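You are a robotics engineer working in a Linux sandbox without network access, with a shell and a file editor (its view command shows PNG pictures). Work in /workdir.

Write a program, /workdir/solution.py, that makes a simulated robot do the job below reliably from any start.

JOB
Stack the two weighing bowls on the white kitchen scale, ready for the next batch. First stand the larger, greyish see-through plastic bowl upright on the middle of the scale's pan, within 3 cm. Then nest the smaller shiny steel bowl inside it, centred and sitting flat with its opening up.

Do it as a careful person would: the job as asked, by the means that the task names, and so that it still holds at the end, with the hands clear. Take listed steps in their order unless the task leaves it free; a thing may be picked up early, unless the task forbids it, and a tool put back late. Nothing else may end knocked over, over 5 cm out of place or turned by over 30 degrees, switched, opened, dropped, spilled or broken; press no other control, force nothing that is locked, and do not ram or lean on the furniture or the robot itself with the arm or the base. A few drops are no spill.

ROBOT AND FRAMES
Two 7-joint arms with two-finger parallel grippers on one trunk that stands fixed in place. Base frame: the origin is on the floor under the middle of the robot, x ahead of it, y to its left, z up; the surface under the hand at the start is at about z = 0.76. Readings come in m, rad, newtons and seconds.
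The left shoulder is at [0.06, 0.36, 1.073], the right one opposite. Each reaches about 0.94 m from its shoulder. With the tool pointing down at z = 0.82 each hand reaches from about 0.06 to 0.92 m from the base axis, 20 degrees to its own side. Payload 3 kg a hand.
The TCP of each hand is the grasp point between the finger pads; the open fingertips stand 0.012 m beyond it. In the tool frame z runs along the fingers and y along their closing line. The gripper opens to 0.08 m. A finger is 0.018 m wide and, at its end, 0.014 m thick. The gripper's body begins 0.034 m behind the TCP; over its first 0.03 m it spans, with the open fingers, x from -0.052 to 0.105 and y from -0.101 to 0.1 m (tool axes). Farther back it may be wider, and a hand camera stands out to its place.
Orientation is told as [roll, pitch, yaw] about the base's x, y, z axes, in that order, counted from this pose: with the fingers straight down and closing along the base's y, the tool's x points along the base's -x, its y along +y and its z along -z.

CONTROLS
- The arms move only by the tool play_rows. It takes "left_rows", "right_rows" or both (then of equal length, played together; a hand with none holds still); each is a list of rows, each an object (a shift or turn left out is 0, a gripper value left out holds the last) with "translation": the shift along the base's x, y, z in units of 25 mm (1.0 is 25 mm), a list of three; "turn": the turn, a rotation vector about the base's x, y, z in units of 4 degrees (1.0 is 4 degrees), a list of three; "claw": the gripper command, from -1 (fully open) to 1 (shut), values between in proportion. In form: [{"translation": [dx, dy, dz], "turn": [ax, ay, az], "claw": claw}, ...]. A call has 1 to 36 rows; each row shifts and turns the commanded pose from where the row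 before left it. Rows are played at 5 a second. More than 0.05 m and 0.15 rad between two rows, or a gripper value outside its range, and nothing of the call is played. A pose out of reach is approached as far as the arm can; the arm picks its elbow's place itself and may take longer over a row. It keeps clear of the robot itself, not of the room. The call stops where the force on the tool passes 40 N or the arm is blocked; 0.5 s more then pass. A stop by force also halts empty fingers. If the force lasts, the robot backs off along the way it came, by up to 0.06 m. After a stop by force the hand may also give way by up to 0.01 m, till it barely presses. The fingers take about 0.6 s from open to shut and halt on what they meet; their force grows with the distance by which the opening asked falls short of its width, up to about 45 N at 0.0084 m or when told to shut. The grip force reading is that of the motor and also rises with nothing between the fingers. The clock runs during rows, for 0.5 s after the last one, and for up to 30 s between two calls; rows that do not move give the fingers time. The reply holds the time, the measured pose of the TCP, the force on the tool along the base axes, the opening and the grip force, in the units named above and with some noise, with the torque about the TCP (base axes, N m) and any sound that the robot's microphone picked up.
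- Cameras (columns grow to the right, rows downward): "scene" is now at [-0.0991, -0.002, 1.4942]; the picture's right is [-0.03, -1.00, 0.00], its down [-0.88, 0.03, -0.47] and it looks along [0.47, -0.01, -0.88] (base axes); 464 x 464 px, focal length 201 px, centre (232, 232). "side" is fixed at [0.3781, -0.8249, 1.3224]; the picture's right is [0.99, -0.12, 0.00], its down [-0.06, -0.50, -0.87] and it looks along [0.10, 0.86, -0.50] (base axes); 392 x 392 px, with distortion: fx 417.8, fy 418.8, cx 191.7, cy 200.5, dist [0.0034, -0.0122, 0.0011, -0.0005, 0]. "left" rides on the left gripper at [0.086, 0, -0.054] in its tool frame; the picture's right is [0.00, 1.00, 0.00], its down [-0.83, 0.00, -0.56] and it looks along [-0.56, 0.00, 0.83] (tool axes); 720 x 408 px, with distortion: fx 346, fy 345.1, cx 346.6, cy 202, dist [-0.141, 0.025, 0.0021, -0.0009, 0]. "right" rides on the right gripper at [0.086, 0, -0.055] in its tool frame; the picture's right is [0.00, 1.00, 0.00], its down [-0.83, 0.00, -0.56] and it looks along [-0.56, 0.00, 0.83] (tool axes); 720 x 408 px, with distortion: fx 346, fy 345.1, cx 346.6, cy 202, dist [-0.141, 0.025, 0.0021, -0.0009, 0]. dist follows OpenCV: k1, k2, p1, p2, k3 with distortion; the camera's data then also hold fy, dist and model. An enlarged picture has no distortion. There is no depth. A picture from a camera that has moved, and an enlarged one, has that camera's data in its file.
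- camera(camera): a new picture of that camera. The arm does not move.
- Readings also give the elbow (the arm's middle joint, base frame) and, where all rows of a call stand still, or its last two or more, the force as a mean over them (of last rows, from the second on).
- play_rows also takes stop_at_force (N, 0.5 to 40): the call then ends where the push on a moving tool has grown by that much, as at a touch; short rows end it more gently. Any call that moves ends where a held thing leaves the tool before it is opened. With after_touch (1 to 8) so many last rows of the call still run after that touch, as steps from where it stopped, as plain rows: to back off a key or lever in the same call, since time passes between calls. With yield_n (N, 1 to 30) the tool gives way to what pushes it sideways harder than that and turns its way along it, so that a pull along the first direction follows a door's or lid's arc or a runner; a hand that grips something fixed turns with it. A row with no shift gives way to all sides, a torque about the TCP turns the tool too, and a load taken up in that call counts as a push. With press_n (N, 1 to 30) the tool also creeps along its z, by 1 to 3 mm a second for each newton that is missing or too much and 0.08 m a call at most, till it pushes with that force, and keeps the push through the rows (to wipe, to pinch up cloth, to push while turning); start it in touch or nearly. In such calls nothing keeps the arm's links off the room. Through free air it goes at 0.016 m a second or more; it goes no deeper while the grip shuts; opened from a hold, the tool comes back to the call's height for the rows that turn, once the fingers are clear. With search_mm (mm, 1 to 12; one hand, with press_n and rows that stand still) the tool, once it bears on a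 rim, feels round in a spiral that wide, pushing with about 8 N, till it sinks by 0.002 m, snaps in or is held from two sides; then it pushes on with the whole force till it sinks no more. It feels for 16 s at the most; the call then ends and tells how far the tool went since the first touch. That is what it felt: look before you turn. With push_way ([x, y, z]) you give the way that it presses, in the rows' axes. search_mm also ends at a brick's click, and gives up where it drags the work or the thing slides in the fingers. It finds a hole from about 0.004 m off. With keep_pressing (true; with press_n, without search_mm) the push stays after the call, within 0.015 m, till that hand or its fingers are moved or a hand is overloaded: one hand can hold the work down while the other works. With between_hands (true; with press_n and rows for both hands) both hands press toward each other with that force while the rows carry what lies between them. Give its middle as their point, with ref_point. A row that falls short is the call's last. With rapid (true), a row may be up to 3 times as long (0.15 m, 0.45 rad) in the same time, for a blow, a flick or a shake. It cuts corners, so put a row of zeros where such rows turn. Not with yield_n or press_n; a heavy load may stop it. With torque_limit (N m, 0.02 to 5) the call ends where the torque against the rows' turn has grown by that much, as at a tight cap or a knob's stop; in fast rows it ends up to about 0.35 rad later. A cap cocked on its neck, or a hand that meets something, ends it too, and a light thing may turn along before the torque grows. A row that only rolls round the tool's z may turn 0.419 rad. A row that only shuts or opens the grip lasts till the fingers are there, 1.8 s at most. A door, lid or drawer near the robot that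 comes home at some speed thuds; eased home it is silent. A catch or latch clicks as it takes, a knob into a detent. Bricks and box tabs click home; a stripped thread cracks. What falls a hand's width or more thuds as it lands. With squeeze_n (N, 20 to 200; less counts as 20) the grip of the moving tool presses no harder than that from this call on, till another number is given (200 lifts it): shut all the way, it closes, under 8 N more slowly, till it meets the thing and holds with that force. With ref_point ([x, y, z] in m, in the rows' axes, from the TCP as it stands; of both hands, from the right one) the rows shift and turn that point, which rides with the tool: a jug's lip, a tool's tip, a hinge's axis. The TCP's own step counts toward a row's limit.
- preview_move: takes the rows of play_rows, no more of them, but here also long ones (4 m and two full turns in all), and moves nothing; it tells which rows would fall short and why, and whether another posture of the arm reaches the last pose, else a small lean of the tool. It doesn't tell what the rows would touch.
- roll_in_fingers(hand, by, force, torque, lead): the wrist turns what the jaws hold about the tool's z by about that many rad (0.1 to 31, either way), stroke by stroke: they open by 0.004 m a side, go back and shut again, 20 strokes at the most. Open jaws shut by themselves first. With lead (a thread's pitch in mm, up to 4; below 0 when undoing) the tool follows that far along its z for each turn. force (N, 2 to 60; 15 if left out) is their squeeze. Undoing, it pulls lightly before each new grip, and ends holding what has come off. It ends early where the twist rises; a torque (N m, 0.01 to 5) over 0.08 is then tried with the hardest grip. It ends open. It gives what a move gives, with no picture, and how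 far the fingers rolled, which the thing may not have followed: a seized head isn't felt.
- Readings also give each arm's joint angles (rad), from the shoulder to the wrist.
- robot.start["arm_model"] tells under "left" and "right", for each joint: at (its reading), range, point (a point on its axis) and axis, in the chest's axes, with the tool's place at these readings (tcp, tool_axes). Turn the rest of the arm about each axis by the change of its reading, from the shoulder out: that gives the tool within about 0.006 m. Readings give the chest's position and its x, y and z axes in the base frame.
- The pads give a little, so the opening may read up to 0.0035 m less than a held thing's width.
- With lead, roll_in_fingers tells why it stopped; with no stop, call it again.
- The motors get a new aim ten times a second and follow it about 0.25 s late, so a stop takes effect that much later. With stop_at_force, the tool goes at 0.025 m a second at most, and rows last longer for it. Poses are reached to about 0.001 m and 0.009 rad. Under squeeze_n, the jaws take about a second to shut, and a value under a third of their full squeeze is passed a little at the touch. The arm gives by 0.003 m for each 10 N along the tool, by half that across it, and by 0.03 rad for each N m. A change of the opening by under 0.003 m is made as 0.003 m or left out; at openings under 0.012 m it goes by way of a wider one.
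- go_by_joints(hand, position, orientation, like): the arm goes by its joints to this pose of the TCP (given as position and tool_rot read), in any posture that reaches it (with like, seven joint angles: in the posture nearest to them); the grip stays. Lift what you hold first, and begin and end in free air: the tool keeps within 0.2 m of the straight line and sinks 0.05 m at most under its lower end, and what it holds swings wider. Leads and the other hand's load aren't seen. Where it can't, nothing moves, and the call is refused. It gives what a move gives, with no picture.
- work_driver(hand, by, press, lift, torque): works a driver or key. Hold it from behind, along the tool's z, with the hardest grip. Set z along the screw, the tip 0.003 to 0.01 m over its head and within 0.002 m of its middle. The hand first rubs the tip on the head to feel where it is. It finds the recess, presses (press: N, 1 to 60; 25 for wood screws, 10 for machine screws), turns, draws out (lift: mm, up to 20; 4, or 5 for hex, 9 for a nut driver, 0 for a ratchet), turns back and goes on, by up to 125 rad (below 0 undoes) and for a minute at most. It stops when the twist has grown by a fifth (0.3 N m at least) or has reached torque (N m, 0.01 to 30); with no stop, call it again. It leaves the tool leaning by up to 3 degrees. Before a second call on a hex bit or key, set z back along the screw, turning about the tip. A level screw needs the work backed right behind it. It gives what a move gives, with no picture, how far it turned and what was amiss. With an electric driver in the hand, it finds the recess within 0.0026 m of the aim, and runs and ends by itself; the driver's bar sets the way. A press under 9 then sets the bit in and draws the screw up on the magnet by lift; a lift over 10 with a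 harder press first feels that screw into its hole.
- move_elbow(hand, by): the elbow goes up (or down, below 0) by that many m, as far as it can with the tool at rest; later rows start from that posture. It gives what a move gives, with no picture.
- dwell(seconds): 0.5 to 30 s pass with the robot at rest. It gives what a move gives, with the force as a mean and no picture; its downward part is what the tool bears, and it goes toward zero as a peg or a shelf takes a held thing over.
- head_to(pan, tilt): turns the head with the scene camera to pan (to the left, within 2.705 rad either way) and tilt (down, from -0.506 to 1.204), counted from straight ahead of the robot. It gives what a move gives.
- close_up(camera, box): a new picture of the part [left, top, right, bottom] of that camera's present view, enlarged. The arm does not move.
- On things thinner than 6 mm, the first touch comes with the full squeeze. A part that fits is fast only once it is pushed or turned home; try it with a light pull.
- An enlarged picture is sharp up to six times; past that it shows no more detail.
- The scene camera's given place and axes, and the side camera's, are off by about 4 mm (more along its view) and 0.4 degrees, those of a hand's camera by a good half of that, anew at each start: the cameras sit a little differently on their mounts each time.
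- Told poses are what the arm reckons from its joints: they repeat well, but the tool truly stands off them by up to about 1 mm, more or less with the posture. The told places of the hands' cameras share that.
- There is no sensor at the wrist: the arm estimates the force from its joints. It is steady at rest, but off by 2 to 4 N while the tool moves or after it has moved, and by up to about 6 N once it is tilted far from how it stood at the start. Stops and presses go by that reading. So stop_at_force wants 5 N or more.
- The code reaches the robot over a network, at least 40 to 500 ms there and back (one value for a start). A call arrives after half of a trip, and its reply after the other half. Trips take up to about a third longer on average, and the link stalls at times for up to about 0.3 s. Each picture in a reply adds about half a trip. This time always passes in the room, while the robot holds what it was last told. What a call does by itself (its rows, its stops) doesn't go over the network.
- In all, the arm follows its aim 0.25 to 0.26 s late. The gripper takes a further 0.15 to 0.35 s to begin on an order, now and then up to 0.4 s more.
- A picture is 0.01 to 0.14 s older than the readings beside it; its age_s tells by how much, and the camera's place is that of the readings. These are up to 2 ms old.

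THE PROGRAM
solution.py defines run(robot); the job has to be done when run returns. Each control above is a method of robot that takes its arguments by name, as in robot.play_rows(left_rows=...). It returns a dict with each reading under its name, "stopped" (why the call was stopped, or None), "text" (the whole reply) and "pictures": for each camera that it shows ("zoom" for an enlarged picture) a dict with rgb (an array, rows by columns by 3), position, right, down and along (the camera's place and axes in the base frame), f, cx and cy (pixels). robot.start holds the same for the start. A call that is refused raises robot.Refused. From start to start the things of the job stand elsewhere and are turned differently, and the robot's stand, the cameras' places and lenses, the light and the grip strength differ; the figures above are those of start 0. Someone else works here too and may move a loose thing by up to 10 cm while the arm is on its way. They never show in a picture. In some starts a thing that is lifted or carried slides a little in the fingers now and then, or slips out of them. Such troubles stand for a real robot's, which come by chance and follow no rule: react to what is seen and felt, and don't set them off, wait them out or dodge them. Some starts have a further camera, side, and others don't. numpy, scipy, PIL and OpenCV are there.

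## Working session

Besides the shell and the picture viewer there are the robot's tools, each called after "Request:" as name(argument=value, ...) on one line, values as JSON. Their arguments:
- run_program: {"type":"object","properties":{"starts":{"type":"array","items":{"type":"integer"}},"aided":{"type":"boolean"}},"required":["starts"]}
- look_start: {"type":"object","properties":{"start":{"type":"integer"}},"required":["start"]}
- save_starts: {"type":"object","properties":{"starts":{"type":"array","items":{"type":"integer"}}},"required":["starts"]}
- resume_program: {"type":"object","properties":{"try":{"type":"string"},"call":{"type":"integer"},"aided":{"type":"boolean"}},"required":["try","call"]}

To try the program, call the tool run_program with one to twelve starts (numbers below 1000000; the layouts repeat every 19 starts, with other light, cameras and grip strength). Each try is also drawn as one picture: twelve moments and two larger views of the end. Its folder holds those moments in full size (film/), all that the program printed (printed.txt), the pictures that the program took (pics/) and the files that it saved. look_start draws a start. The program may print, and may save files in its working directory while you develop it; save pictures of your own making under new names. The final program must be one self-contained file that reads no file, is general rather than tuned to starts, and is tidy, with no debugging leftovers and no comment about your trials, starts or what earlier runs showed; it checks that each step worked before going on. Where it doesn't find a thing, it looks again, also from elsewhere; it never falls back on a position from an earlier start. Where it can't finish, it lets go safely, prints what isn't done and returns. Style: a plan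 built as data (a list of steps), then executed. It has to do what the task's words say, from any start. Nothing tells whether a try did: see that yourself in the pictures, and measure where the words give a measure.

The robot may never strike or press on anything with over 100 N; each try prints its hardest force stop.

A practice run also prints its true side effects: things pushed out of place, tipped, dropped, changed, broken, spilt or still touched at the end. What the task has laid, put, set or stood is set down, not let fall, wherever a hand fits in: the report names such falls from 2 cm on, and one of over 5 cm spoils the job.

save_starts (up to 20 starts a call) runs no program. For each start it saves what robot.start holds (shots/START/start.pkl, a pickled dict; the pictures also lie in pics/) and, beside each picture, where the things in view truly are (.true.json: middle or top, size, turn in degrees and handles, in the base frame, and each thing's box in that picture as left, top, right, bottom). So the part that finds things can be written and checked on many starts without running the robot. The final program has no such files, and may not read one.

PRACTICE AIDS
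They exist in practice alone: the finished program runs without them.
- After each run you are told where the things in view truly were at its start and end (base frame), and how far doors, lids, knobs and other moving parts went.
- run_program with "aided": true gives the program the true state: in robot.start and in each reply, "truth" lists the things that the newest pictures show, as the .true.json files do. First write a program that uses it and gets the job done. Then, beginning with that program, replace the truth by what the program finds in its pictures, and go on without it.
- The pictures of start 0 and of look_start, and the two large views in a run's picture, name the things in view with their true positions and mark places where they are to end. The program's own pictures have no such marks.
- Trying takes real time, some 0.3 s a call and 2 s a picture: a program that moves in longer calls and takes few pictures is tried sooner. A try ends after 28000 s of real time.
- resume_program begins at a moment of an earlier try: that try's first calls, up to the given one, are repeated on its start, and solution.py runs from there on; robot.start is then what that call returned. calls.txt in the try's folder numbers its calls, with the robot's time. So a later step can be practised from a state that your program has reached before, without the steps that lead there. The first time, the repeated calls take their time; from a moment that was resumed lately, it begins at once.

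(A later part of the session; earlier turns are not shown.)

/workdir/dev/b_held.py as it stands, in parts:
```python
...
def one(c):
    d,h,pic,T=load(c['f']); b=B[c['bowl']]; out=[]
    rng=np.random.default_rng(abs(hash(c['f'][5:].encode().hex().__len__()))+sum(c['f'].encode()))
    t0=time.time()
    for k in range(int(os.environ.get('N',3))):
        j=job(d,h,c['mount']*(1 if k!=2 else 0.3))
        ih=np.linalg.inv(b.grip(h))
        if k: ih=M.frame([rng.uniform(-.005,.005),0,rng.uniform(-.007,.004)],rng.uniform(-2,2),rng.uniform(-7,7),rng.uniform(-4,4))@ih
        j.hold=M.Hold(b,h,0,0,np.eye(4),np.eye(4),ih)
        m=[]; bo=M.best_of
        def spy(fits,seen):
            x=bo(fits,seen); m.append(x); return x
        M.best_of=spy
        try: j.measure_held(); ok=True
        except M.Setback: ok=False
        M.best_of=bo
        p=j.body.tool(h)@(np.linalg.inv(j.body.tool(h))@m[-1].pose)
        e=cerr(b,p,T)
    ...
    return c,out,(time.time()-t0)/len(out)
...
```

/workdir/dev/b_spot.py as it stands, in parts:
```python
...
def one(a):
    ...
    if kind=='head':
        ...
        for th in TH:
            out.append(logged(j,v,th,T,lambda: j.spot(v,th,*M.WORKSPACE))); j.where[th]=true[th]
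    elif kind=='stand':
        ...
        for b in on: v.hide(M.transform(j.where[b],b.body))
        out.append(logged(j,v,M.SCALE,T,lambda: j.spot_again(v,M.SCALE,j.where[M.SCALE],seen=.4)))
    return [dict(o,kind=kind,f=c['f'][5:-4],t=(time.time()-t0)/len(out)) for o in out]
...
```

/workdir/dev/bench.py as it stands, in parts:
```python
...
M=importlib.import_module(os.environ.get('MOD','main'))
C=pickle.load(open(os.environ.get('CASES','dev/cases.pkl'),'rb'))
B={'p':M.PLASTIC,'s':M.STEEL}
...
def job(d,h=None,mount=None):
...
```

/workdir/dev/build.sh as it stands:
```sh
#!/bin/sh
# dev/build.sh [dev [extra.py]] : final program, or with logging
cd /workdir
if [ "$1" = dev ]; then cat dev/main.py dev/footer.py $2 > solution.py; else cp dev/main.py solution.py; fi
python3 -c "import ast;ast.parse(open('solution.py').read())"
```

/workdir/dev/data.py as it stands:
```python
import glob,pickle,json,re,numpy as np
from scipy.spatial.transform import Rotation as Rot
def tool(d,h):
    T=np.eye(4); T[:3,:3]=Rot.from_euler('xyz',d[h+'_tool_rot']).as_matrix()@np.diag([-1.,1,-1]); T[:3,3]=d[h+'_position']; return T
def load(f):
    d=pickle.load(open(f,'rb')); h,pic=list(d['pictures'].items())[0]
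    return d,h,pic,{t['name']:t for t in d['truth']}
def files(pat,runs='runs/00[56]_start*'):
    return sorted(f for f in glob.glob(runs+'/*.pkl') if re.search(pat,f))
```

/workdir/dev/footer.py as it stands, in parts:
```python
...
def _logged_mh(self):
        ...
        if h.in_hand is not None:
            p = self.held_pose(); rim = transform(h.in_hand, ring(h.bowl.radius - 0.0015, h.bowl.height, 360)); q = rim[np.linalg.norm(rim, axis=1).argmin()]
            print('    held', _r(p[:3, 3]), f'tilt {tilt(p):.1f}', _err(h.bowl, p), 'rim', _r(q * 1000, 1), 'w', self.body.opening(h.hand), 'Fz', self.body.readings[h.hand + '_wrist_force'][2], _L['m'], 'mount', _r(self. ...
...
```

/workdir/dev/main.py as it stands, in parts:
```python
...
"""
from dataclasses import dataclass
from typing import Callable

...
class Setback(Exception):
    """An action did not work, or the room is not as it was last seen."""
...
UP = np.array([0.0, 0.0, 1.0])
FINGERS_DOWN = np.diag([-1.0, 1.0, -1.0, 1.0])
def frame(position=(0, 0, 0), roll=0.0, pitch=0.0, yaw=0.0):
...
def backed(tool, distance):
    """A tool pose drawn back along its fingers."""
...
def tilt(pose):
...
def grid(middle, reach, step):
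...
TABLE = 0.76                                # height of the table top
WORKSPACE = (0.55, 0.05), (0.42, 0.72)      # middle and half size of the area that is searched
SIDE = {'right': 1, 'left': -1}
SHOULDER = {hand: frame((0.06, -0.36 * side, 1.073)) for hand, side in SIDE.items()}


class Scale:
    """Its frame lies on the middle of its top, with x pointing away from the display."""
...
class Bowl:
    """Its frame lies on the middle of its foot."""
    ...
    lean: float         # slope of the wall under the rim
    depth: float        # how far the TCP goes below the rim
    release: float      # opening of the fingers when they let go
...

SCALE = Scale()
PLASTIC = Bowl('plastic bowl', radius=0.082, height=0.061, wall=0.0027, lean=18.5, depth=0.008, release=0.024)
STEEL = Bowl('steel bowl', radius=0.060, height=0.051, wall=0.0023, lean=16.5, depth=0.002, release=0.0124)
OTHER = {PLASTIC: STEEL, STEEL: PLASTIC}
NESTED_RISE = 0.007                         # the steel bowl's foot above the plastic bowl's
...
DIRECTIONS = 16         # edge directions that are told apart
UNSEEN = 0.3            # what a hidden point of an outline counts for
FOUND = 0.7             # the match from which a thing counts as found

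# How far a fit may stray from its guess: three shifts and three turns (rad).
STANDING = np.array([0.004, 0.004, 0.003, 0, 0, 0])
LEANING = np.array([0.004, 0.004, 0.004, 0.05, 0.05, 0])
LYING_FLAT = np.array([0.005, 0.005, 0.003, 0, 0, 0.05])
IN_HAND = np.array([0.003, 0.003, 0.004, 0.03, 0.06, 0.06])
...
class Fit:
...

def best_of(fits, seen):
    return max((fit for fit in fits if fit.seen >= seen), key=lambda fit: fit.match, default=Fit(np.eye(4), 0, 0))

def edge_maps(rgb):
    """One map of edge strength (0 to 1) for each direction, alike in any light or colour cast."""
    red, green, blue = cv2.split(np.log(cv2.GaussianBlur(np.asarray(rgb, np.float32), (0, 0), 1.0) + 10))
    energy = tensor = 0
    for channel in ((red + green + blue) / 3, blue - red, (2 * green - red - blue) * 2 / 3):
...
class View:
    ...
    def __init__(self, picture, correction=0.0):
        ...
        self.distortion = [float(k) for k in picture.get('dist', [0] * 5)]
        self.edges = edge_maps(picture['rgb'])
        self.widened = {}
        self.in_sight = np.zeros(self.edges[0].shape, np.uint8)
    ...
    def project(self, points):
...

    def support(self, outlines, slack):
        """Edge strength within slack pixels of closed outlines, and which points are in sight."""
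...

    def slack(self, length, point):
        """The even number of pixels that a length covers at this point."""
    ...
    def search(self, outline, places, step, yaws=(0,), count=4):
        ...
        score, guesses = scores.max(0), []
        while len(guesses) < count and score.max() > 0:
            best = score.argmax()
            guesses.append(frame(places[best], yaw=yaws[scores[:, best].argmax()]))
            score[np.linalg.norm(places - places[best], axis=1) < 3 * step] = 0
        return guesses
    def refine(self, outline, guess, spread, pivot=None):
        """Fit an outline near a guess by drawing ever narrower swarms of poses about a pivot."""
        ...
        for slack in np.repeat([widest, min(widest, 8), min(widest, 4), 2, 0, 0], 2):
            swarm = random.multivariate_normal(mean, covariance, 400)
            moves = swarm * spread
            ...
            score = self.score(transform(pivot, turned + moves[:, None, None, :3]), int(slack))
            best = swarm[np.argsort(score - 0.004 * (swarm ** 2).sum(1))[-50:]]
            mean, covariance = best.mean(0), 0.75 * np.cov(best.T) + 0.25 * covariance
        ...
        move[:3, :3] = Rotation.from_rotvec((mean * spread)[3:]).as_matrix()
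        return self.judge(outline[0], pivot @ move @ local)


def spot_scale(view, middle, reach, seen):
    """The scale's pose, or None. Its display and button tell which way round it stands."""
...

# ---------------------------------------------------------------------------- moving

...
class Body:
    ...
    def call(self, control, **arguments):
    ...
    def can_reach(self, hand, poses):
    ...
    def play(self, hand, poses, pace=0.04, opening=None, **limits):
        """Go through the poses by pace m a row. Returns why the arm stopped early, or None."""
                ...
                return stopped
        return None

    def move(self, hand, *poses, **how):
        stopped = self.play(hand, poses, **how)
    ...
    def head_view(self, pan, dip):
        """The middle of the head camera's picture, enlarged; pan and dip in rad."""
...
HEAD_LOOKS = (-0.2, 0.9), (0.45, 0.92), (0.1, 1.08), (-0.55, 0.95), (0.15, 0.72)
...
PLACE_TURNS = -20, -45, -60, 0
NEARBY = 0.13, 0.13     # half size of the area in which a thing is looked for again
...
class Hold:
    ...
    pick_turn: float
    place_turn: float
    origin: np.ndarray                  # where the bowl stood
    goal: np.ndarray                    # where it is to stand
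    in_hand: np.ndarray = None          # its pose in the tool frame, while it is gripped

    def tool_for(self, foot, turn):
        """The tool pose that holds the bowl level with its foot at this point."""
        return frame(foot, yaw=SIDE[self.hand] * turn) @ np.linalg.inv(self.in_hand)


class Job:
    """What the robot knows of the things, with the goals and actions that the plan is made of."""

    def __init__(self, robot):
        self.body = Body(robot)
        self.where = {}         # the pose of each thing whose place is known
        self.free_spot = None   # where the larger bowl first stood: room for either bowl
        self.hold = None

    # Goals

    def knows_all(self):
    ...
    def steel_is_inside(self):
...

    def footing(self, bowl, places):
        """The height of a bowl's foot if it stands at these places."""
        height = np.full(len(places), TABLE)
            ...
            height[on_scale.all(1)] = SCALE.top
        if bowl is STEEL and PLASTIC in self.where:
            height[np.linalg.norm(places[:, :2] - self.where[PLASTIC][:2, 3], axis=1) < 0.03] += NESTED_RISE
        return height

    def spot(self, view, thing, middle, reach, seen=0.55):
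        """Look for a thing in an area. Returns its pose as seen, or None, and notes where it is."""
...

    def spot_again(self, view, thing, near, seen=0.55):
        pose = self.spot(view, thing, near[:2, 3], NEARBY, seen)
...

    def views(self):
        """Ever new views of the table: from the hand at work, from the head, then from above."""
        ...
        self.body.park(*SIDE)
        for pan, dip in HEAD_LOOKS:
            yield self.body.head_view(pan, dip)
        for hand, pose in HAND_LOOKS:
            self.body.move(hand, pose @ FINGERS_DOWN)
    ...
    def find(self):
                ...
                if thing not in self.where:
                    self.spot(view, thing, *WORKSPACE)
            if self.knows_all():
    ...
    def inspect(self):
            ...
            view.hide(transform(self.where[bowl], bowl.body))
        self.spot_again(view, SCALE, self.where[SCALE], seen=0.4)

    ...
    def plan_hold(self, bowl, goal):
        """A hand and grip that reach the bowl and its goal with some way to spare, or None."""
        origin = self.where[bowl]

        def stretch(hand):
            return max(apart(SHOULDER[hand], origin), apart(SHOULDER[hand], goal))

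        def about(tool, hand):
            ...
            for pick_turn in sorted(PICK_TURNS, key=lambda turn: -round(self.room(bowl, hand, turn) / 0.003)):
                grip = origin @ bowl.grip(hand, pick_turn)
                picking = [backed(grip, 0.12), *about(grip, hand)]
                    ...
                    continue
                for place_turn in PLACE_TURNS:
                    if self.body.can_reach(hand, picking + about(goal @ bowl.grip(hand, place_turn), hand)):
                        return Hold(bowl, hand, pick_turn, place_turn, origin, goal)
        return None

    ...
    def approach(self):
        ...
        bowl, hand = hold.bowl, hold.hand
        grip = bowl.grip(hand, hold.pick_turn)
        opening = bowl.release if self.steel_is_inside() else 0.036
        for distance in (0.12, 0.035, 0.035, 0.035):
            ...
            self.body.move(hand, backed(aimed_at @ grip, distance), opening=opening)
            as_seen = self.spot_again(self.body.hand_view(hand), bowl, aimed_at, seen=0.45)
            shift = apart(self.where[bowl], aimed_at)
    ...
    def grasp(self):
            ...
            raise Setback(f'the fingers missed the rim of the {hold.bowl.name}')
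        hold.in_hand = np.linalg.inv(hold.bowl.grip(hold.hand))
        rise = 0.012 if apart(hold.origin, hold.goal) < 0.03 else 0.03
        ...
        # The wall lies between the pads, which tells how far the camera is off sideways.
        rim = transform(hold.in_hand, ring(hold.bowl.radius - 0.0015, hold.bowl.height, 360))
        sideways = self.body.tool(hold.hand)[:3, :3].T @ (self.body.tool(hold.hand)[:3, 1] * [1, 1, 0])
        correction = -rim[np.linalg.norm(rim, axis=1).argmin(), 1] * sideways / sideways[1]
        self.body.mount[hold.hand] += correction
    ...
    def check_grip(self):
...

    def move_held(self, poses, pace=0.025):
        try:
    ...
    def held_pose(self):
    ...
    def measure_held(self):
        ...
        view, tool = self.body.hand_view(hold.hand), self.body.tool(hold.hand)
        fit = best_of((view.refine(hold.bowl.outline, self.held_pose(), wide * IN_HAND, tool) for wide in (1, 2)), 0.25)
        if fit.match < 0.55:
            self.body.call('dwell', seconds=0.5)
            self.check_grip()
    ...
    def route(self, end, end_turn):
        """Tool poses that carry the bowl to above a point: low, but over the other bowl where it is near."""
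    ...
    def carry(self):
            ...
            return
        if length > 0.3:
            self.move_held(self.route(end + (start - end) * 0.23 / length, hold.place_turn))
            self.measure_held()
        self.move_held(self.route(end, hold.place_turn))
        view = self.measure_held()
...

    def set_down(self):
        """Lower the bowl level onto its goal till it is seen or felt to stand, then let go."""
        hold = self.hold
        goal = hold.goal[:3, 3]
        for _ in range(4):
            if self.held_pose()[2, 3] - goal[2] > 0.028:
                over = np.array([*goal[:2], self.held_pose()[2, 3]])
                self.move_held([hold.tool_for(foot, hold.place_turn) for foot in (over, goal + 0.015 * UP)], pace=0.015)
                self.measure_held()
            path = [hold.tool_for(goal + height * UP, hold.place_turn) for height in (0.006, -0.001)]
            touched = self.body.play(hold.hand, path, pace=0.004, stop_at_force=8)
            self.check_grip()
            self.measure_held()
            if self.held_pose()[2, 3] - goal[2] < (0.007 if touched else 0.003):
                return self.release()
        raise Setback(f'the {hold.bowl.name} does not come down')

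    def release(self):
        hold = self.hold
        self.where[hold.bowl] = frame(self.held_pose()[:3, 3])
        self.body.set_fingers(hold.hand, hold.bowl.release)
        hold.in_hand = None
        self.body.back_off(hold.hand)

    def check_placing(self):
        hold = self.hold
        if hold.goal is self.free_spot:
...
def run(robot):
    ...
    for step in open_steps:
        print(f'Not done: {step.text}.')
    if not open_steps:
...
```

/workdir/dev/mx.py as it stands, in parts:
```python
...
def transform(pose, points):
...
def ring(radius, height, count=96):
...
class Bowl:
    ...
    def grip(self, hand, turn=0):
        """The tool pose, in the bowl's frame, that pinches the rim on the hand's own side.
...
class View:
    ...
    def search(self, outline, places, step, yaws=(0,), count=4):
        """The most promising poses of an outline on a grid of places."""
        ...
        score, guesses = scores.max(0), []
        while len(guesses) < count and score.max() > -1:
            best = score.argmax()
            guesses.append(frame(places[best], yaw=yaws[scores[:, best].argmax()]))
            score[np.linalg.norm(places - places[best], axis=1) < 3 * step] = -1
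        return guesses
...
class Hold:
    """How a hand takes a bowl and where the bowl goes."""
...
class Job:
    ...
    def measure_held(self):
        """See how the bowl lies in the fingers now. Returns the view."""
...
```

```bash
cd /workdir && cat > dev/t9.py <<'E'
from bench import *
def one(c):
    d,h,pic,T=load(c['f']); b=B[c['bowl']]; j=job(d,h,c['mount']); j.hold=M.Hold(b,h,0,0,np.eye(4),np.eye(4),np.linalg.inv(b.grip(h)))
    try: j.measure_held()
    except M.Setback: pass
    rim=M.transform(j.hold.in_hand,M.ring(b.radius-.0015,b.height,720)); q=rim[np.linalg.norm(rim,axis=1).argmin()]
    sw=M.Rotation.from_matrix((j.hold.in_hand@b.grip(h))[:3,:3]).as_rotvec(degrees=True)
    return c['f'].split('/')[1],c['bowl'],c['f'].split('/')[2][:2],q[2]*1000,sw
if __name__=='__main__':
    R=Pool(2).map(one,C['held'])
    for run in sorted({x[0] for x in R}):
        print(run,' | '.join(b+': '+' '.join('%.0f(%.0f,%.0f)'%(x[3],x[4][0],x[4][1]) for x in R if x[0]==run and x[1]==b) for b in 'ps'))
E
export MOD=mx FLOOR=1 PRIOR=.002 BOX=61; python3 dev/t9.py; grep -il slip runs/*/printed.txt; grep -h -B3 -A1 "slipped" runs/008_start10/printed.txt runs/007_start4/printed.txt | cut -c1-200
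```

```text
005_start2 p: -7(0,-0) -7(0,-1) -7(0,-0) | s: -1(0,-1) -1(1,-1) -1(1,-1) -1(1,-0) -1(0,-1) -1(1,-0)
006_start1 p: -8(-0,-1) -7(-0,-1) -7(-0,-1) | s: -1(0,0) -0(0,0) -0(0,-0) -1(0,-0) -0(0,-0) -0(1,-1)
006_start10 p: -1(1,0) -1(1,0) -1(0,-1) | s: -2(0,-0) -2(0,-1) -1(1,-0) -1(0,-1) -1(0,-1) -2(1,-1)
006_start11 p: -7(0,-1) -8(0,0) -8(0,0) | s: -3(0,0) -3(0,0) -3(0,-0) 2(1,1) 3(1,1) 2(-0,1)
006_start12 p: -6(-1,-1) -6(-1,-1) -6(-1,-1) | s: -4(-0,0) -2(-0,-0) -3(0,0) -2(-0,-0) -3(-0,-0) -3(-0,-0)
006_start14 p: -8(0,-0) -8(0,-0) -9(0,-1) | s: -2(0,0) -3(0,-1) -3(1,-0) -4(0,-2) -4(0,-2) -3(0,-2)
006_start3 p: -7(0,0) -7(0,1) -8(-0,1) | s: -3(-0,-0) -3(-0,-0) -4(0,-0) -4(0,-0) -4(-0,-0) -4(-0,-0)
006_start4 p: -7(-0,0) -8(-0,0) -7(-0,-0) | s: -4(0,-0) 0(1,-3) -0(1,-2) -0(1,-3) 1(1,-3) 1(-1,-3)
006_start5 p: -7(-0,-1) -8(-0,-1) -8(-1,-0) | s: -1(-0,0) 2(0,0) 4(1,1) 5(1,1) 5(1,1) 4(-0,1)
006_start6 p: -7(-1,-0) -8(-1,-0) -8(-1,0) | s: -1(-0,0) -1(0,-0) -1(0,-0) -1(0,-0) -1(0,-0) -1(-0,-0)
006_start7 p: -8(-0,0) -8(-0,1) -8(-1,0) | s: -3(0,0) -3(0,-0) -4(0,-0) -3(1,0) -4(1,1) -3(0,-0)
006_start8 p: -7(-0,-0) -7(-0,-1) -7(-1,-1) | s: -3(0,-0) -3(0,0) -3(0,-0) -2(0,1) -3(0,1) -2(-0,1)
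006_start9 p: -3(-1,-0) 3(0,-1) 4(-1,-0) | s: -3(0,-0) -2(0,-0) -2(0,-1) -3(0,-1) -2(0,-1) -2(0,-1)
007_start4 p: -6(-0,-1) 2(-0,4) 5(1,4) 5(-0,4) | s: -4(0,-1) -4(0,-1) -2(1,-2) -2(1,-2) -1(-0,-3)
008_start1 p: -8(-0,-1) -8(-0,-1) -8(-0,-1) -8(-0,-1) | s: 
008_start10 p: -10(1,1) 2(1,5) 4(0,4) 3(1,4) | s: 9(-4,-0) 10(-4,-1) 10(-4,-0)
008_start13 p: -7(-0,-2) -7(0,-2) -8(-0,-2) -8(0,-2) -7(-0,-2) -8(-0,-2) -9(-0,-2) -8(-0,-2) -6(-0,-3) -6(-0,-3) -7(-1,-3) -7(-0,-3) -8(0,-2) -7(1,-2) -8(1,-2) -7(1,-2) | s: 
008_start15 p: -7(-0,-0) -1(-0,6) -1(-0,6) | s: -1(0,-0) -2(1,-0) -2(0,1) -2(0,2) -1(0,1)
008_start16 p: -6(-0,-1) -7(0,0) -6(-0,3) -6(-0,2) | s: 
008_start17 p: -7(-0,0) -7(-0,0) -6(-1,0) -7(-0,-0) | s: -3(-0,0) -3(0,-0) -4(0,-0) -4(0,0) -3(0,-0)
008_start18 p: -7(-0,-1) -5(-0,-0) -5(-0,-1) -5(-0,-1) | s: -2(0,1) 5(0,2) 5(-0,2) 5(-0,2) 4(0,2)
008_start7 p: -8(-0,-0) -8(-0,0) -7(-1,0) -8(-0,1) | s: -2(0,0) -3(0,0) -2(0,0) -2(0,0) -2(0,-0)
runs/007_start4/printed.txt
runs/008_start10/printed.txt
    held [0.612, -0.202, 0.855] tilt 0.1 err [0.0, -2.0, 0.0] true tilt 1 rim [-0.2, -0.5, 10.5] w 0.0022 Fz -0.4 ['0.81/0.81 s0.71'] mount [0.0, 1.6, -0.9]
    spot plastic bowl [0.614, -0.201, 0.778] tilt 0.0 err [0.0, -1.0, 1.0] true tilt 0 ['0.88/0.26/0.36/0.26 s0.43', '0.86 s0.43']
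   STOP stopped in row 5 (left hand): the held thing left the tool; the commanded pose is now the measured one [0.593, -0.142, 0.861] F [1.8, -1.5, 1.9] w 0.0
Setback: the steel bowl slipped out of the fingers.
Step: find the scale and both bowls.
--
  pic 05_approach_p t 22.3
    spot plastic bowl [0.383, -0.055, 0.763] tilt 0.0 err [-3.0, -0.0, 4.0] true tilt 0 ['0.78/0.40/0.40/0.81 s0.84', '0.80 s0.84']
   STOP stopped in row 3 (right hand): the held thing left the tool; the commanded pose is now the measured one [0.382, -0.133, 0.844] F [1.5, 0.1, -2.9] w 0.0
Setback: the plastic bowl slipped out of the fingers.
Step: find the scale and both bowls.
```

```bash
cd /workdir && python3 - <<'E'
import sys; sys.path.insert(0,'dev')
from data import *
import os
for run in sorted(glob.glob('runs/00[5678]_start*')):
    fs=[f for f in sorted(glob.glob(run+'/*.pkl')) if re.search(r'(over_s|low_s|down_s|check_s|carry_s|inspect_s)',f)]
    if not fs: continue
    out=[];p0=None
    for f in fs[-4:]:
        d,h,pic,T=load(f)
        if 'down' in f: hh=h; t=tool(d,h)
        if 'plastic bowl' not in T or 'steel bowl' not in T: continue
        p,s=np.array(T['plastic bowl']['centre']),np.array(T['steel bowl']['centre'])
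        if p0 is None: p0=p
        out.append('%s p%s s%s'%(os.path.basename(f)[3:7],((p-p0)*1000).round().astype(int).tolist(),((s-p0)*1000).round().astype(int).tolist()))
    print(run[5:],hh[0],'tcp',((t[:3,3]-p0)*1000).round().astype(int).tolist(),' | '.join(out[1:]))
E
```

```text
005_start2 l tcp [-41, 40, 26] low_ p[0, 0, 0] s[-3, -1, 17] | down p[-1, 1, 1] s[-3, -2, 4] | chec p[-5, 6, 0] s[-6, 2, 2]
006_start1 l tcp [-41, 41, 27] low_ p[0, 0, 0] s[2, 3, 17] | down p[-1, 2, 1] s[1, 3, 3] | chec p[-6, 5, 0] s[-2, 5, 2]
006_start10 l tcp [-40, 42, 27] low_ p[0, 0, 0] s[-3, -1, 17] | down p[-1, 2, 0] s[-2, 0, 4] | chec p[-5, 7, 0] s[-4, 4, 2]
006_start11 r tcp [-19, -55, 30] low_ p[0, 0, 0] s[1, 0, 12] | down p[0, 0, 0] s[4, 0, 3] | chec p[-1, -3, 0] s[1, -3, 2]
006_start12 r tcp [-20, -54, 27] low_ p[0, 0, 0] s[0, -1, 17] | down p[0, -2, 1] s[0, -1, 4] | chec p[-3, -6, 0] s[-1, -4, 2]
006_start14 r tcp [-20, -54, 27] low_ p[0, 0, 0] s[-3, 0, 17] | down p[0, -3, 0] s[-4, 0, 4] | chec p[-3, -7, 0] s[-5, -4, 2]
006_start3 r tcp [-19, -53, 27] low_ p[0, 0, 0] s[-2, -2, 18] | down p[0, 0, 2] s[-1, -1, 5] | chec p[0, -8, 0] s[-1, -6, 2]
006_start4 r tcp [-19, -55, 30] low_ p[0, 0, 0] s[-2, 0, 13] | down p[0, 0, 0] s[-1, -1, 4] | chec p[-1, -6, 0] s[-2, -5, 2]
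006_start5 r tcp [-19, -54, 33] low_ p[0, 0, 0] s[1, 1, 9] | down p[0, 0, 0] s[2, 1, 3] | chec p[-1, -2, 0] s[1, 0, 2]
006_start6 r tcp [-19, -54, 27] low_ p[0, 0, 0] s[0, -2, 17] | down p[-1, -1, 1] s[1, -1, 3] | chec p[-2, -6, 0] s[0, -5, 2]
006_start7 r tcp [-20, -54, 27] low_ p[0, 0, 0] s[-4, 0, 17] | down p[0, -1, 1] s[-4, 0, 4] | chec p[-3, -7, 0] s[-6, -4, 2]
006_start8 r tcp [-18, -54, 28] low_ p[0, 0, 0] s[2, -2, 17] | down p[-1, 0, 1] s[3, -2, 4] | chec p[-4, -6, 0] s[-2, -5, 2]
006_start9 r tcp [-20, -54, 27] low_ p[0, 0, 0] s[-2, 0, 17] | down p[-1, -2, 1] s[-2, 0, 4] | chec p[-3, -6, 0] s[-3, -4, 2]
007_start4 r tcp [-19, -54, 28] set_ p[0, 0, 0] s[0, -1, 18] | set_ p[0, -1, 1] s[1, -1, 3] | insp p[-1, -9, 0] s[0, -7, 2]
008_start10 r tcp [32, -55, 28] carr p[0, 0, 0] s[-2, 0, 72]
008_start15 r tcp [-21, -54, 27] set_ p[0, 0, 0] s[0, -1, 18] | set_ p[0, -1, 1] s[1, -1, 3] | insp p[-2, -8, 0] s[-1, -7, 2]
008_start17 r tcp [-18, -54, 26] set_ p[0, 0, 0] s[-1, -2, 17] | set_ p[0, -2, 2] s[1, -1, 4] | insp p[-2, -9, 0] s[-1, -6, 2]
008_start18 l tcp [-26, 54, 34] set_ p[0, 0, 0] s[-2, 1, 18] | set_ p[-1, 0, 1] s[-3, 1, 3] | insp p[-4, 6, 0] s[-5, 5, 2]
008_start7 r tcp [-17, -55, 27] set_ p[0, 0, 0] s[1, -1, 17] | set_ p[0, -1, 1] s[1, 0, 3] | insp p[-2, -7, 0] s[0, -5, 2]
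```

```bash
cd /workdir && python3 - <<'E'
s=open('dev/main_v1.py').read()
def rep(a,b):
    global s
    assert s.count(a)==1,(s.count(a),a)
    s=s.replace(a,b)
def between(a,b,new):
    global s
    i,k=s.index(a),s.index(b); assert i<k
    s=s[:i]+new+s[k:]

rep("from dataclasses import dataclass\n","from collections import deque\nfrom dataclasses import dataclass\n")
between("    depth: float        # how far the TCP","SCALE = Scale()",'''    floor: tuple        # radius and height of the flat bottom inside
    gloss: float        # the least spread of log brightness that its inside shows
    tip: float          # how far it is tipped away from the fingers when it is set down
    release: float      # opening of the fingers when they let go

    @property
    def outline(self):
        """The outer and the inner edge of the rim, and the edge of the bottom."""
        return np.stack([ring(self.radius, self.height), ring(self.radius - self.wall, self.height), ring(*self.floor)])

    @property
    def inside(self):
        return np.vstack([ring(share * self.radius, self.height, 48) for share in np.arange(0.15, 0.9, 0.14)])

    @property
    def body(self):
        profile = (1.0, 1.0), (0.95, 0.68), (0.89, 0.46), (0.79, 0.29), (0.5, 0.0)
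        return np.vstack([ring(r * self.radius, h * self.height, 24) for r, h in profile])

    def lowest(self, pose):
        """The height of the lowest point of its foot."""
        return pose[2, 3] - self.floor[0] * np.sin(np.radians(tilt(pose)))

    def grip(self, hand, turn=0, depth=DEEP):
        """The tool pose, in the bowl's frame, that pinches the rim on the hand's own side.

        A positive turn moves the pinch round the rim, away from the robot.
        """
        side = SIDE[hand]
        rim = frame((0, -side * (self.radius - 0.0015), self.height), roll=side * self.lean)
        return backed(frame(yaw=side * turn) @ rim @ FINGERS_DOWN, -depth)


''')
rep('''SHOULDER = {hand: frame((0.06, -0.36 * side, 1.073)) for hand, side in SIDE.items()}
''','''SHOULDER = {hand: frame((0.06, -0.36 * side, 1.073)) for hand, side in SIDE.items()}
DEEP, SHALLOW = 0.008, 0.002                # how far the TCP goes below a rim: of a free bowl, of a nested one
''')
between("PLASTIC = Bowl(","OTHER = {",'''PLASTIC = Bowl('plastic bowl', radius=0.082, height=0.061, wall=0.0027, lean=18.5, floor=(0.045, 0.004),
               gloss=0.0, tip=0.0, release=0.024)
STEEL = Bowl('steel bowl', radius=0.060, height=0.051, wall=0.0023, lean=17.5, floor=(0.032, 0.008),
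             gloss=0.2, tip=6.0, release=0.0124)
''')
rep("UNSEEN = 0.3            # what a hidden point of an outline counts for\n","UNSEEN = 0.05           # what a hidden point of an outline counts for\n")
rep('''        self.edges = edge_maps(picture['rgb'])
''','''        colours = np.log(cv2.GaussianBlur(np.asarray(picture['rgb'], np.float32), (0, 0), 1.0) + 10)
        self.brightness = colours.mean(2)
        self.edges = edge_maps(*cv2.split(colours))
''')
between("def edge_maps(rgb):","    energy = tensor = 0",'''def edge_maps(red, green, blue):
    """From log colours, one map of edge strength (0 to 1) for each direction, alike in any light."""
''')
between("    def support(self","    def slack(self",'''    def maps(self, slack):
        """The edge maps widened by slack pixels, and how far they stand out from the clutter around."""
        if slack not in self.widened:
            disc = cv2.getStructuringElement(cv2.MORPH_ELLIPSE, (slack + 1, slack + 1))
            wide = [cv2.GaussianBlur(cv2.dilate(edges, disc), (0, 0), 0.5 + slack / 3) for edges in self.edges]
            clutter = [cv2.blur(edges, (61 + 4 * slack,) * 2) for edges in wide]
            self.widened[slack] = np.stack(wide), np.stack(wide) - np.stack(clutter)
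        return self.widened[slack]

    def sample(self, maps, outlines):
        """The values of edge maps along closed outlines, and which points are in sight."""
        u, v = self.project(outlines)
        angle = np.arctan2(np.roll(v, 1, -1) - np.roll(v, -1, -1), np.roll(u, 1, -1) - np.roll(u, -1, -1))
        direction = np.rint(angle * DIRECTIONS / np.pi).astype(int) % DIRECTIONS
        row, column = self.pixels(u, v)
        return maps[direction, row, column], self.in_sight[row, column] > 0

    def score(self, outlines, slack):
        contrast, seen = self.sample(self.maps(slack)[1], outlines)
        return np.where(seen, contrast, UNSEEN).reshape(len(outlines), -1).mean(1)

    def judge(self, outline, pose):
        strength, seen = self.sample(self.maps(2)[0], transform(pose, outline))
        return Fit(pose, strength[seen].sum() / max(seen.sum(), 1), seen.mean())

    def gloss(self, points):
        """The spread of brightness over those of the points that are in sight."""
        pixels = self.pixels(*self.project(points))
        brightness = self.brightness[pixels][self.in_sight[pixels] > 0]
        return brightness.std() if len(brightness) else 0.0

''')
rep("score.max() > 0:","score.max() > -1:"); rep("< 3 * step] = 0","< 3 * step] = -1")
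rep("covariance, 400)","covariance, 500)"); rep("score - 0.004 * (swarm","score - 0.002 * (swarm")
rep("return self.judge(outline[0], pivot @ move @ local)","return self.judge(outline[:2], pivot @ move @ local)")
between("def spot_scale(","# ---------------------------------------------------------------------------- moving",'''def spot_scale(view, middle, reach, seen, before):
    """The scale's pose, or None. Its pose before, or else its display and button, tell which way round it is."""
    places = grid(middle, reach, 0.008) + SCALE.top * UP
    guesses = view.search(SCALE.outline, places, 0.008, yaws=range(0, 180, 6))
    fit = best_of((view.refine(SCALE.outline, guess, LYING_FLAT) for guess in guesses), seen)
    ways = [fit.pose, fit.pose @ frame(yaw=180)]
    if before is None:
        votes = [view.refine(SCALE.display_and_button, way, STANDING / 3).match for way in ways]
    else:
        votes = [way[:, 0] @ before[:, 0] for way in ways]
    return ways[np.argmax(votes)] if fit.match >= FOUND and max(votes) >= 0.55 else None


def spot_bowl(view, bowl, places, seen):
    """The pose of a bowl that stands or leans on one of these places, or None."""
    def best(guesses, spread):
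        fits = (view.refine(bowl.outline, guess, spread) for guess in guesses)
        return best_of((fit for fit in fits if view.gloss(transform(fit.pose, bowl.inside)) >= bowl.gloss), seen)

    guesses = view.search(bowl.outline, places, 0.004)
    fit = best(guesses, STANDING)
    leaning = best([fit.pose], LEANING) if fit.match >= FOUND else best(guesses, 3 * LEANING)
    if leaning.match > fit.match + 0.02 and tilt(leaning.pose) > 3:
        fit = leaning
    return fit.pose if fit.match >= FOUND else None


''')
between("    def spot(self, view","    def spot_again(",'''    def spot(self, view, thing, middle, reach, seen):
        """Look for a thing in an area. Returns its pose as seen, or None, and notes where it is."""
        if thing is SCALE:
            pose = spot_scale(view, middle, reach, seen, self.where.get(SCALE))
            if pose is not None:
                self.where[SCALE] = pose
            return pose
        places = grid(middle, reach, 0.004)
        if thing is STEEL and PLASTIC in self.where and self.where[PLASTIC][2, 3] < TABLE + 0.005:
            places = places[np.linalg.norm(places[:, :2] - self.where[PLASTIC][:2, 3], axis=1) > PLASTIC.radius]
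        places[:, 2] = self.footing(thing, places)
        pose = spot_bowl(view, thing, places, seen)
        if pose is not None:
            self.where[thing] = pose.copy()
            footing = self.footing(thing, pose[None, :3, 3])[0]
            if tilt(pose) < 1 and abs(pose[2, 3] - footing) < 0.01:
                self.where[thing][2, 3] = footing
        return pose

''')
rep("self.spot(view, thing, *WORKSPACE)","self.spot(view, thing, *WORKSPACE, seen=0.65)")
rep("self.spot_again(view, SCALE, self.where[SCALE], seen=0.4)","self.spot_again(view, SCALE, self.where[SCALE], seen=0.3)")
rep('''        for pan, dip in HEAD_LOOKS:
            yield self.body.head_view(pan, dip)
''','''        for _ in HEAD_LOOKS:
            pan, dip = self.head_looks[0]
            self.head_looks.rotate(-1)
            yield self.body.head_view(pan, dip)
''')
rep('''        self.hold = None

    # Goals''','''        self.hold = None
        self.head_looks = deque(HEAD_LOOKS)

    # Goals''')
between("    place_turn: float\n","class Job:",'''    place_turn: float
    depth: float
    origin: np.ndarray                  # where the bowl stood
    goal: np.ndarray                    # where it is to stand
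    in_hand: np.ndarray = None          # its pose in the tool frame, while it is gripped

    def tool_for(self, foot, turn, tip=0.0):
        """The tool pose that holds the bowl over this point, level or tipped onto the far edge of its foot."""
        side = SIDE[self.hand]
        rise = self.bowl.floor[0] * np.sin(np.radians(tip))
        return frame(foot + rise * UP, roll=-side * tip, yaw=side * turn) @ np.linalg.inv(self.in_hand)

    def pinched_rim(self):
        """The point of the rim nearest to the TCP, in the tool frame."""
        rim = transform(self.in_hand, ring(self.bowl.radius - 0.0015, self.bowl.height, 360))
        return rim[np.linalg.norm(rim, axis=1).argmin()]


''')
rep('''        origin = self.where[bowl]

''','''        origin = self.where[bowl]
        depth = SHALLOW if self.steel_is_inside() else DEEP

''')
rep("grip = origin @ bowl.grip(hand, pick_turn)","grip = origin @ bowl.grip(hand, pick_turn, depth)")
between("                for place_turn in PLACE_TURNS:","        return None\n\n    def choose_hold",'''                for place_turn in PLACE_TURNS:
                    if self.body.can_reach(hand, picking + about(goal @ bowl.grip(hand, place_turn, depth), hand)):
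                        return Hold(bowl, hand, pick_turn, place_turn, depth, origin, goal)
''')
rep("grip = bowl.grip(hand, hold.pick_turn)\n","grip = bowl.grip(hand, hold.pick_turn, hold.depth)\n")
rep("np.linalg.inv(hold.bowl.grip(hold.hand))","np.linalg.inv(hold.bowl.grip(hold.hand, depth=hold.depth))")
rep('''        rim = transform(hold.in_hand, ring(hold.bowl.radius - 0.0015, hold.bowl.height, 360))
        sideways =''','''        sideways =''')
rep("-rim[np.linalg.norm(rim, axis=1).argmin(), 1] *","-hold.pinched_rim()[1] *")
between("        fit = best_of((view.refine(hold.bowl.outline, self.held_pose()","            self.body.call('dwell'",'''        guess = self.held_pose()
        fit = best_of((view.refine(hold.bowl.outline, guess, wide * IN_HAND, tool) for wide in (0.7, 1.3, 2)), 0.25)
        if fit.match < 0.62:
''')
rep('''        if length > 0.3:
            self.move_held(self.route(end + (start - end) * 0.23 / length, hold.place_turn))
            self.measure_held()
''','''        self.check_slide()
        if length > 0.3:
            self.move_held(self.route(end + (start - end) * 0.23 / length, hold.place_turn))
            self.measure_held()
            self.check_slide()
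''')
rep('''    def move_held(self''','''    def check_slide(self):
        """A bowl that hangs by the last 8 mm of the fingers is gripped anew rather than carried on."""
        if self.hold.pinched_rim()[2] > 0.004:
            raise Setback(f'the {self.hold.bowl.name} has slid too far in the fingers')

    def move_held(self''')
between("    def set_down(self):","    def release(self):",'''    def set_down(self):
        """Lower the bowl onto its goal till it is seen or felt to stand, then let go.

        The steel bowl lands a little tipped, which makes room for the finger between the two rims.
        """
        hold = self.hold
        goal = hold.goal[:3, 3]

        def above(*heights):
            return [hold.tool_for(goal + height * UP, hold.place_turn, hold.bowl.tip) for height in heights]

        def gap():
            return hold.bowl.lowest(self.held_pose()) - goal[2]

        for _ in range(4):
            if gap() > 0.028:
                self.move_held(above(gap(), 0.015), pace=0.015)
                self.measure_held()
            touched = self.body.play(hold.hand, above(0.006, -0.001), pace=0.004, stop_at_force=8)
            self.check_grip()
            self.measure_held()
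            if gap() < (0.007 if touched else 0.003):
                return self.release()
        raise Setback(f'the {hold.bowl.name} does not come down')

''')
rep("print(f'Not done: {step.text}.')","print(f'Not done, or not seen to be done: {step.text}.')")
open('dev/main.py','w').write(s)
E
sed -i 's/M.Hold(b,h,0,0,np.eye(4)/M.Hold(b,h,0,0,0,np.eye(4)/; s/ih=np.linalg.inv(b.grip(h))/ih=np.linalg.inv(b.grip(h,0,.008 if c["bowl"]=="p" else .002))/' dev/b_held.py
sed -i 's/j.spot(v,th,\*M.WORKSPACE)/j.spot(v,th,*M.WORKSPACE,.65)/; s/seen=.4)))/seen=.3)))/; s/true\[th\]$/true[th]/' dev/b_spot.py
python3 - <<'E'
import re
s=open('/workdir/dev/footer.py').read()
s=s.replace("rim = transform(h.in_hand, ring(h.bowl.radius - 0.0015, h.bowl.height, 360)); q = rim[np.linalg.norm(rim, axis=1).argmin()]","q = h.pinched_rim()")
open('/workdir/dev/footer.py','w').write(s)
E
export MOD=main SHOW=6; N=2 python3 dev/b_held.py
```

```text
p n 172 bad 0 bad&accepted 0 good&rejected 0 err med/90/99 [1.0, 1.7, 2.9] tilt [0.3, 0.7, 1.0] match good [0.67, 0.7, 0.72, 0.76] bad []
s n 212 bad 0 bad&accepted 0 good&rejected 0 err med/90/99 [0.9, 1.7, 2.1] tilt [0.4, 0.7, 0.9] match good [0.69, 0.71, 0.72, 0.75] bad []
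time 0.7409790282448133
```

```bash
cd /workdir && export MOD=main SHOW=4; python3 dev/b_spot.py head,stand,insp
```

```text
('head', 'plastic bowl') n 48 ok 38 miss 0 wrong 2 true low [0.73, 0.73, 0.74, 0.74, 0.74] med 0.76 false high [0.76, 0.73, 0.72, 0.7] tilted 0 t 1.2
     008_start7/16_find_x [17.0, 3.0, 9.0] tm 0.00 fm 0.76 vis 1.00
     008_start7/23_find_x [17.0, 3.0, 6.0] tm 0.75 fm 0.72 vis 1.00
('head', 'scale') n 48 ok 33 miss 1 wrong 1 true low [0.69, 0.7, 0.7, 0.72, 0.72] med 0.77 false high [0.89, 0.66, 0.66, 0.64] tilted 0 t 1.2
     008_start18/105_find_x None tm 0.69 fm 0.59 vis 1.00
     008_start17/01_find_x [-16.0, 10.0, 5.0] tm 0.00 fm 0.89 vis 1.00
('head', 'steel bowl') n 48 ok 18 miss 0 wrong 0 true low [0.72, 0.73, 0.74, 0.75, 0.77] med 0.84 false high [0.82, 0.82, 0.71, 0.67] tilted 0 t 1.2
('insp', 'no steel') n 32 ok 0 miss 0 wrong 0 true low [] med 0.0 false high [0.68, 0.67, 0.67, 0.66] tilted 0 t 0.8
('insp', 'plastic bowl') n 50 ok 50 miss 0 wrong 0 true low [0.75, 0.75, 0.75, 0.75, 0.75] med 0.8 false high [0.48, 0.47, 0.47, 0.47] tilted 0 t 0.7
('insp', 'scale') n 72 ok 49 miss 0 wrong 5 true low [0.0, 0.0, 0.0, 0.9, 0.9] med 0.91 false high [0.69, 0.67, 0.66, 0.65] tilted 0 t 0.7
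     006_start14/11_check_p [-10.0, -74.0, 3.0] tm 0.00 fm 0.61 vis 0.23
     006_start14/21_check_s [-61.0, -73.0, -1.0] tm 0.00 fm 0.58 vis 0.11
     006_start5/26_check_s [-36.0, -72.0, 0.0] tm 0.00 fm 0.65 vis 0.14
     006_start6/20_check_s [-11.0, -68.0, 3.0] tm 0.00 fm 0.69 vis 0.12
('insp', 'steel bowl') n 18 ok 18 miss 0 wrong 0 true low [0.77, 0.77, 0.77, 0.77, 0.77] med 0.78 false high [0.6, 0.6, 0.6, 0.59] tilted 0 t 0.6
('stand', 'plastic bowl') n 63 ok 61 miss 1 wrong 1 true low [0.7, 0.73, 0.73, 0.73, 0.74] med 0.77 false high [0.73, 0.51, 0.51, 0.51] tilted 0 t 1.1
     006_start7/05_near_p None tm 0.70 fm 0.51 vis 0.71
     006_start3/05_near_p [-4.0, -19.0, -4.0] tm 0.00 fm 0.73 vis 0.78
('stand', 'steel bowl') n 42 ok 42 miss 0 wrong 0 true low [0.75, 0.77, 0.77, 0.77, 0.77] med 0.8 false high [0.46, 0.44, 0.44, 0.43] tilted 0 t 1.0
```

```bash
cd /workdir && python3 - <<'E'
s=open('dev/main.py').read()
def rep(a,b):
    global s
    assert s.count(a)==1,(s.count(a),a)
    s=s.replace(a,b)
def between(a,b,new):
    global s
    i,k=s.index(a),s.index(b); assert i<k
    s=s[:i]+new+s[k:]
rep("FOUND = 0.7             # the match from which a thing counts as found\n","")
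between("def spot_scale(","# ---------------------------------------------------------------------------- moving",'''def spot_scale(view, middle, reach, seen, before):
    """The scale's fit. Its pose before, or else its display and button, tell which way round it stands."""
    places = grid(middle, reach, 0.008) + SCALE.top * UP
    guesses = view.search(SCALE.outline, places, 0.008, yaws=range(0, 180, 6))
    fit = best_of((view.refine(SCALE.outline, guess, LYING_FLAT) for guess in guesses), seen)
    ways = [fit.pose, fit.pose @ frame(yaw=180)]
    if before is None:
        votes = [view.refine(SCALE.display_and_button, way, STANDING / 3).match for way in ways]
    else:
        votes = [way[:, 0] @ before[:, 0] for way in ways]
    return Fit(ways[np.argmax(votes)], fit.match, fit.seen) if max(votes) >= 0.55 else NO_FIT


def spot_bowl(view, bowl, places, seen):
    """The fit of a bowl that stands or leans on one of these places."""
    def best(guesses, *spreads):
        fits = (view.refine(bowl.outline, guess, spread) for guess in guesses for spread in spreads)
        return best_of((fit for fit in fits if view.gloss(transform(fit.pose, bowl.inside)) >= bowl.gloss), seen)

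    guesses = view.search(bowl.outline, places, 0.004)
    standing = best(guesses, STANDING)
    leaning = best([standing.pose], LEANING, 3 * LEANING) if standing.match > 0.65 else best(guesses, 3 * LEANING)
    return leaning if leaning.match > standing.match + 0.02 and tilt(leaning.pose) > 3 else standing


''')
between("def best_of(","def edge_maps",'''NO_FIT = Fit(np.eye(4), 0.0, 0.0)


def best_of(fits, seen):
    return max((fit for fit in fits if fit.seen >= seen), key=lambda fit: fit.match, default=NO_FIT)


''')
between("    def spot(self, view","    def views(",'''    def spot(self, view, thing, middle, reach, match, seen):
        """Look for a thing in an area. Returns its pose as seen, or None, and notes where it is."""
        if thing is SCALE:
            fit = spot_scale(view, middle, reach, seen, self.where.get(SCALE))
        else:
            places = grid(middle, reach, 0.004)
            if thing is STEEL and PLASTIC in self.where and self.where[PLASTIC][2, 3] < TABLE + 0.005:
                places = places[np.linalg.norm(places[:, :2] - self.where[PLASTIC][:2, 3], axis=1) > PLASTIC.radius]
            places[:, 2] = self.footing(thing, places)
            fit = spot_bowl(view, thing, places, seen)
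        if fit.match < match:
            return None
        self.where[thing] = fit.pose.copy()
        footing = self.footing(thing, fit.pose[None, :3, 3])[0]
        if tilt(fit.pose) < 1 and abs(fit.pose[2, 3] - footing) < 0.01:
            self.where[thing][2, 3] = footing
        return fit.pose

    def spot_again(self, view, thing, near, match=0.63, seen=0.45):
        pose = self.spot(view, thing, near[:2, 3], NEARBY, match, seen)
        if pose is None:
            self.where.pop(thing, None)
            raise Setback(f'the {thing.name} is not where it was')
        return pose

''')
rep("*WORKSPACE, seen=0.65)","*WORKSPACE, match=0.69, seen=0.65)")
rep("self.where[SCALE], seen=0.3)","self.where[SCALE], match=0.78, seen=0.3)")
rep("bowl, aimed_at, seen=0.45)","bowl, aimed_at)")
rep('''"""The height of a bowl's foot if it stands at these places."""''','''"""The height of a thing's frame if it stands at these places."""''')
rep("def footing(self, bowl, places):","def footing(self, thing, places):"); rep("if bowl is STEEL and PLASTIC in self.where:\n            height","if thing is STEEL and PLASTIC in self.where:\n            height")
open('dev/main.py','w').write(s)
E
sed -i 's/\*M.WORKSPACE,.65)/*M.WORKSPACE,.69,.65)/; s/j.where\[M.SCALE\],seen=.3)/j.where[M.SCALE],match=.78,seen=.3)/' dev/b_spot.py
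export MOD=main SHOW=3; python3 dev/b_spot.py head,insp,stand; dev/build.sh dev
```

```text
('head', 'plastic bowl') n 48 ok 38 miss 0 wrong 2 true low [0.73, 0.74, 0.74, 0.74, 0.74] med 0.76 false high [0.85, 0.77, 0.73, 0.72] tilted 0 t 1.2
     008_start7/16_find_x [17.0, 3.0, 9.0] tm 0.00 fm 0.77 vis 1.00
     008_start7/23_find_x [17.0, 3.0, 6.0] tm 0.76 fm 0.72 vis 1.00
('head', 'scale') n 48 ok 34 miss 0 wrong 1 true low [0.69, 0.7, 0.7, 0.72, 0.72] med 0.77 false high [0.89, 0.66, 0.66, 0.64] tilted 0 t 1.2
     008_start17/01_find_x [-16.0, 10.0, 5.0] tm 0.00 fm 0.89 vis 1.00
('head', 'steel bowl') n 48 ok 18 miss 0 wrong 0 true low [0.72, 0.73, 0.74, 0.75, 0.77] med 0.84 false high [0.82, 0.82, 0.8, 0.74] tilted 0 t 1.2
('insp', 'no steel') n 32 ok 0 miss 0 wrong 0 true low [] med 0.0 false high [0.68, 0.67, 0.67, 0.66] tilted 0 t 0.7
('insp', 'plastic bowl') n 50 ok 50 miss 0 wrong 0 true low [0.75, 0.75, 0.75, 0.75, 0.76] med 0.8 false high [0.58, 0.48, 0.47, 0.47] tilted 0 t 0.7
('insp', 'scale') n 72 ok 49 miss 0 wrong 0 true low [0.0, 0.0, 0.0, 0.9, 0.9] med 0.91 false high [0.69, 0.67, 0.66, 0.65] tilted 0 t 0.7
('insp', 'steel bowl') n 18 ok 18 miss 0 wrong 0 true low [0.77, 0.77, 0.77, 0.77, 0.77] med 0.78 false high [0.6, 0.6, 0.6, 0.59] tilted 0 t 0.7
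('stand', 'plastic bowl') n 63 ok 62 miss 0 wrong 1 true low [0.7, 0.73, 0.73, 0.73, 0.74] med 0.77 false high [0.73, 0.51, 0.51, 0.51] tilted 0 t 1.0
     006_start3/05_near_p [-4.0, -19.0, -4.0] tm 0.00 fm 0.73 vis 0.78
('stand', 'steel bowl') n 42 ok 42 miss 0 wrong 0 true low [0.75, 0.77, 0.77, 0.77, 0.77] med 0.8 false high [0.46, 0.44, 0.44, 0.43] tilted 0 t 1.0
```

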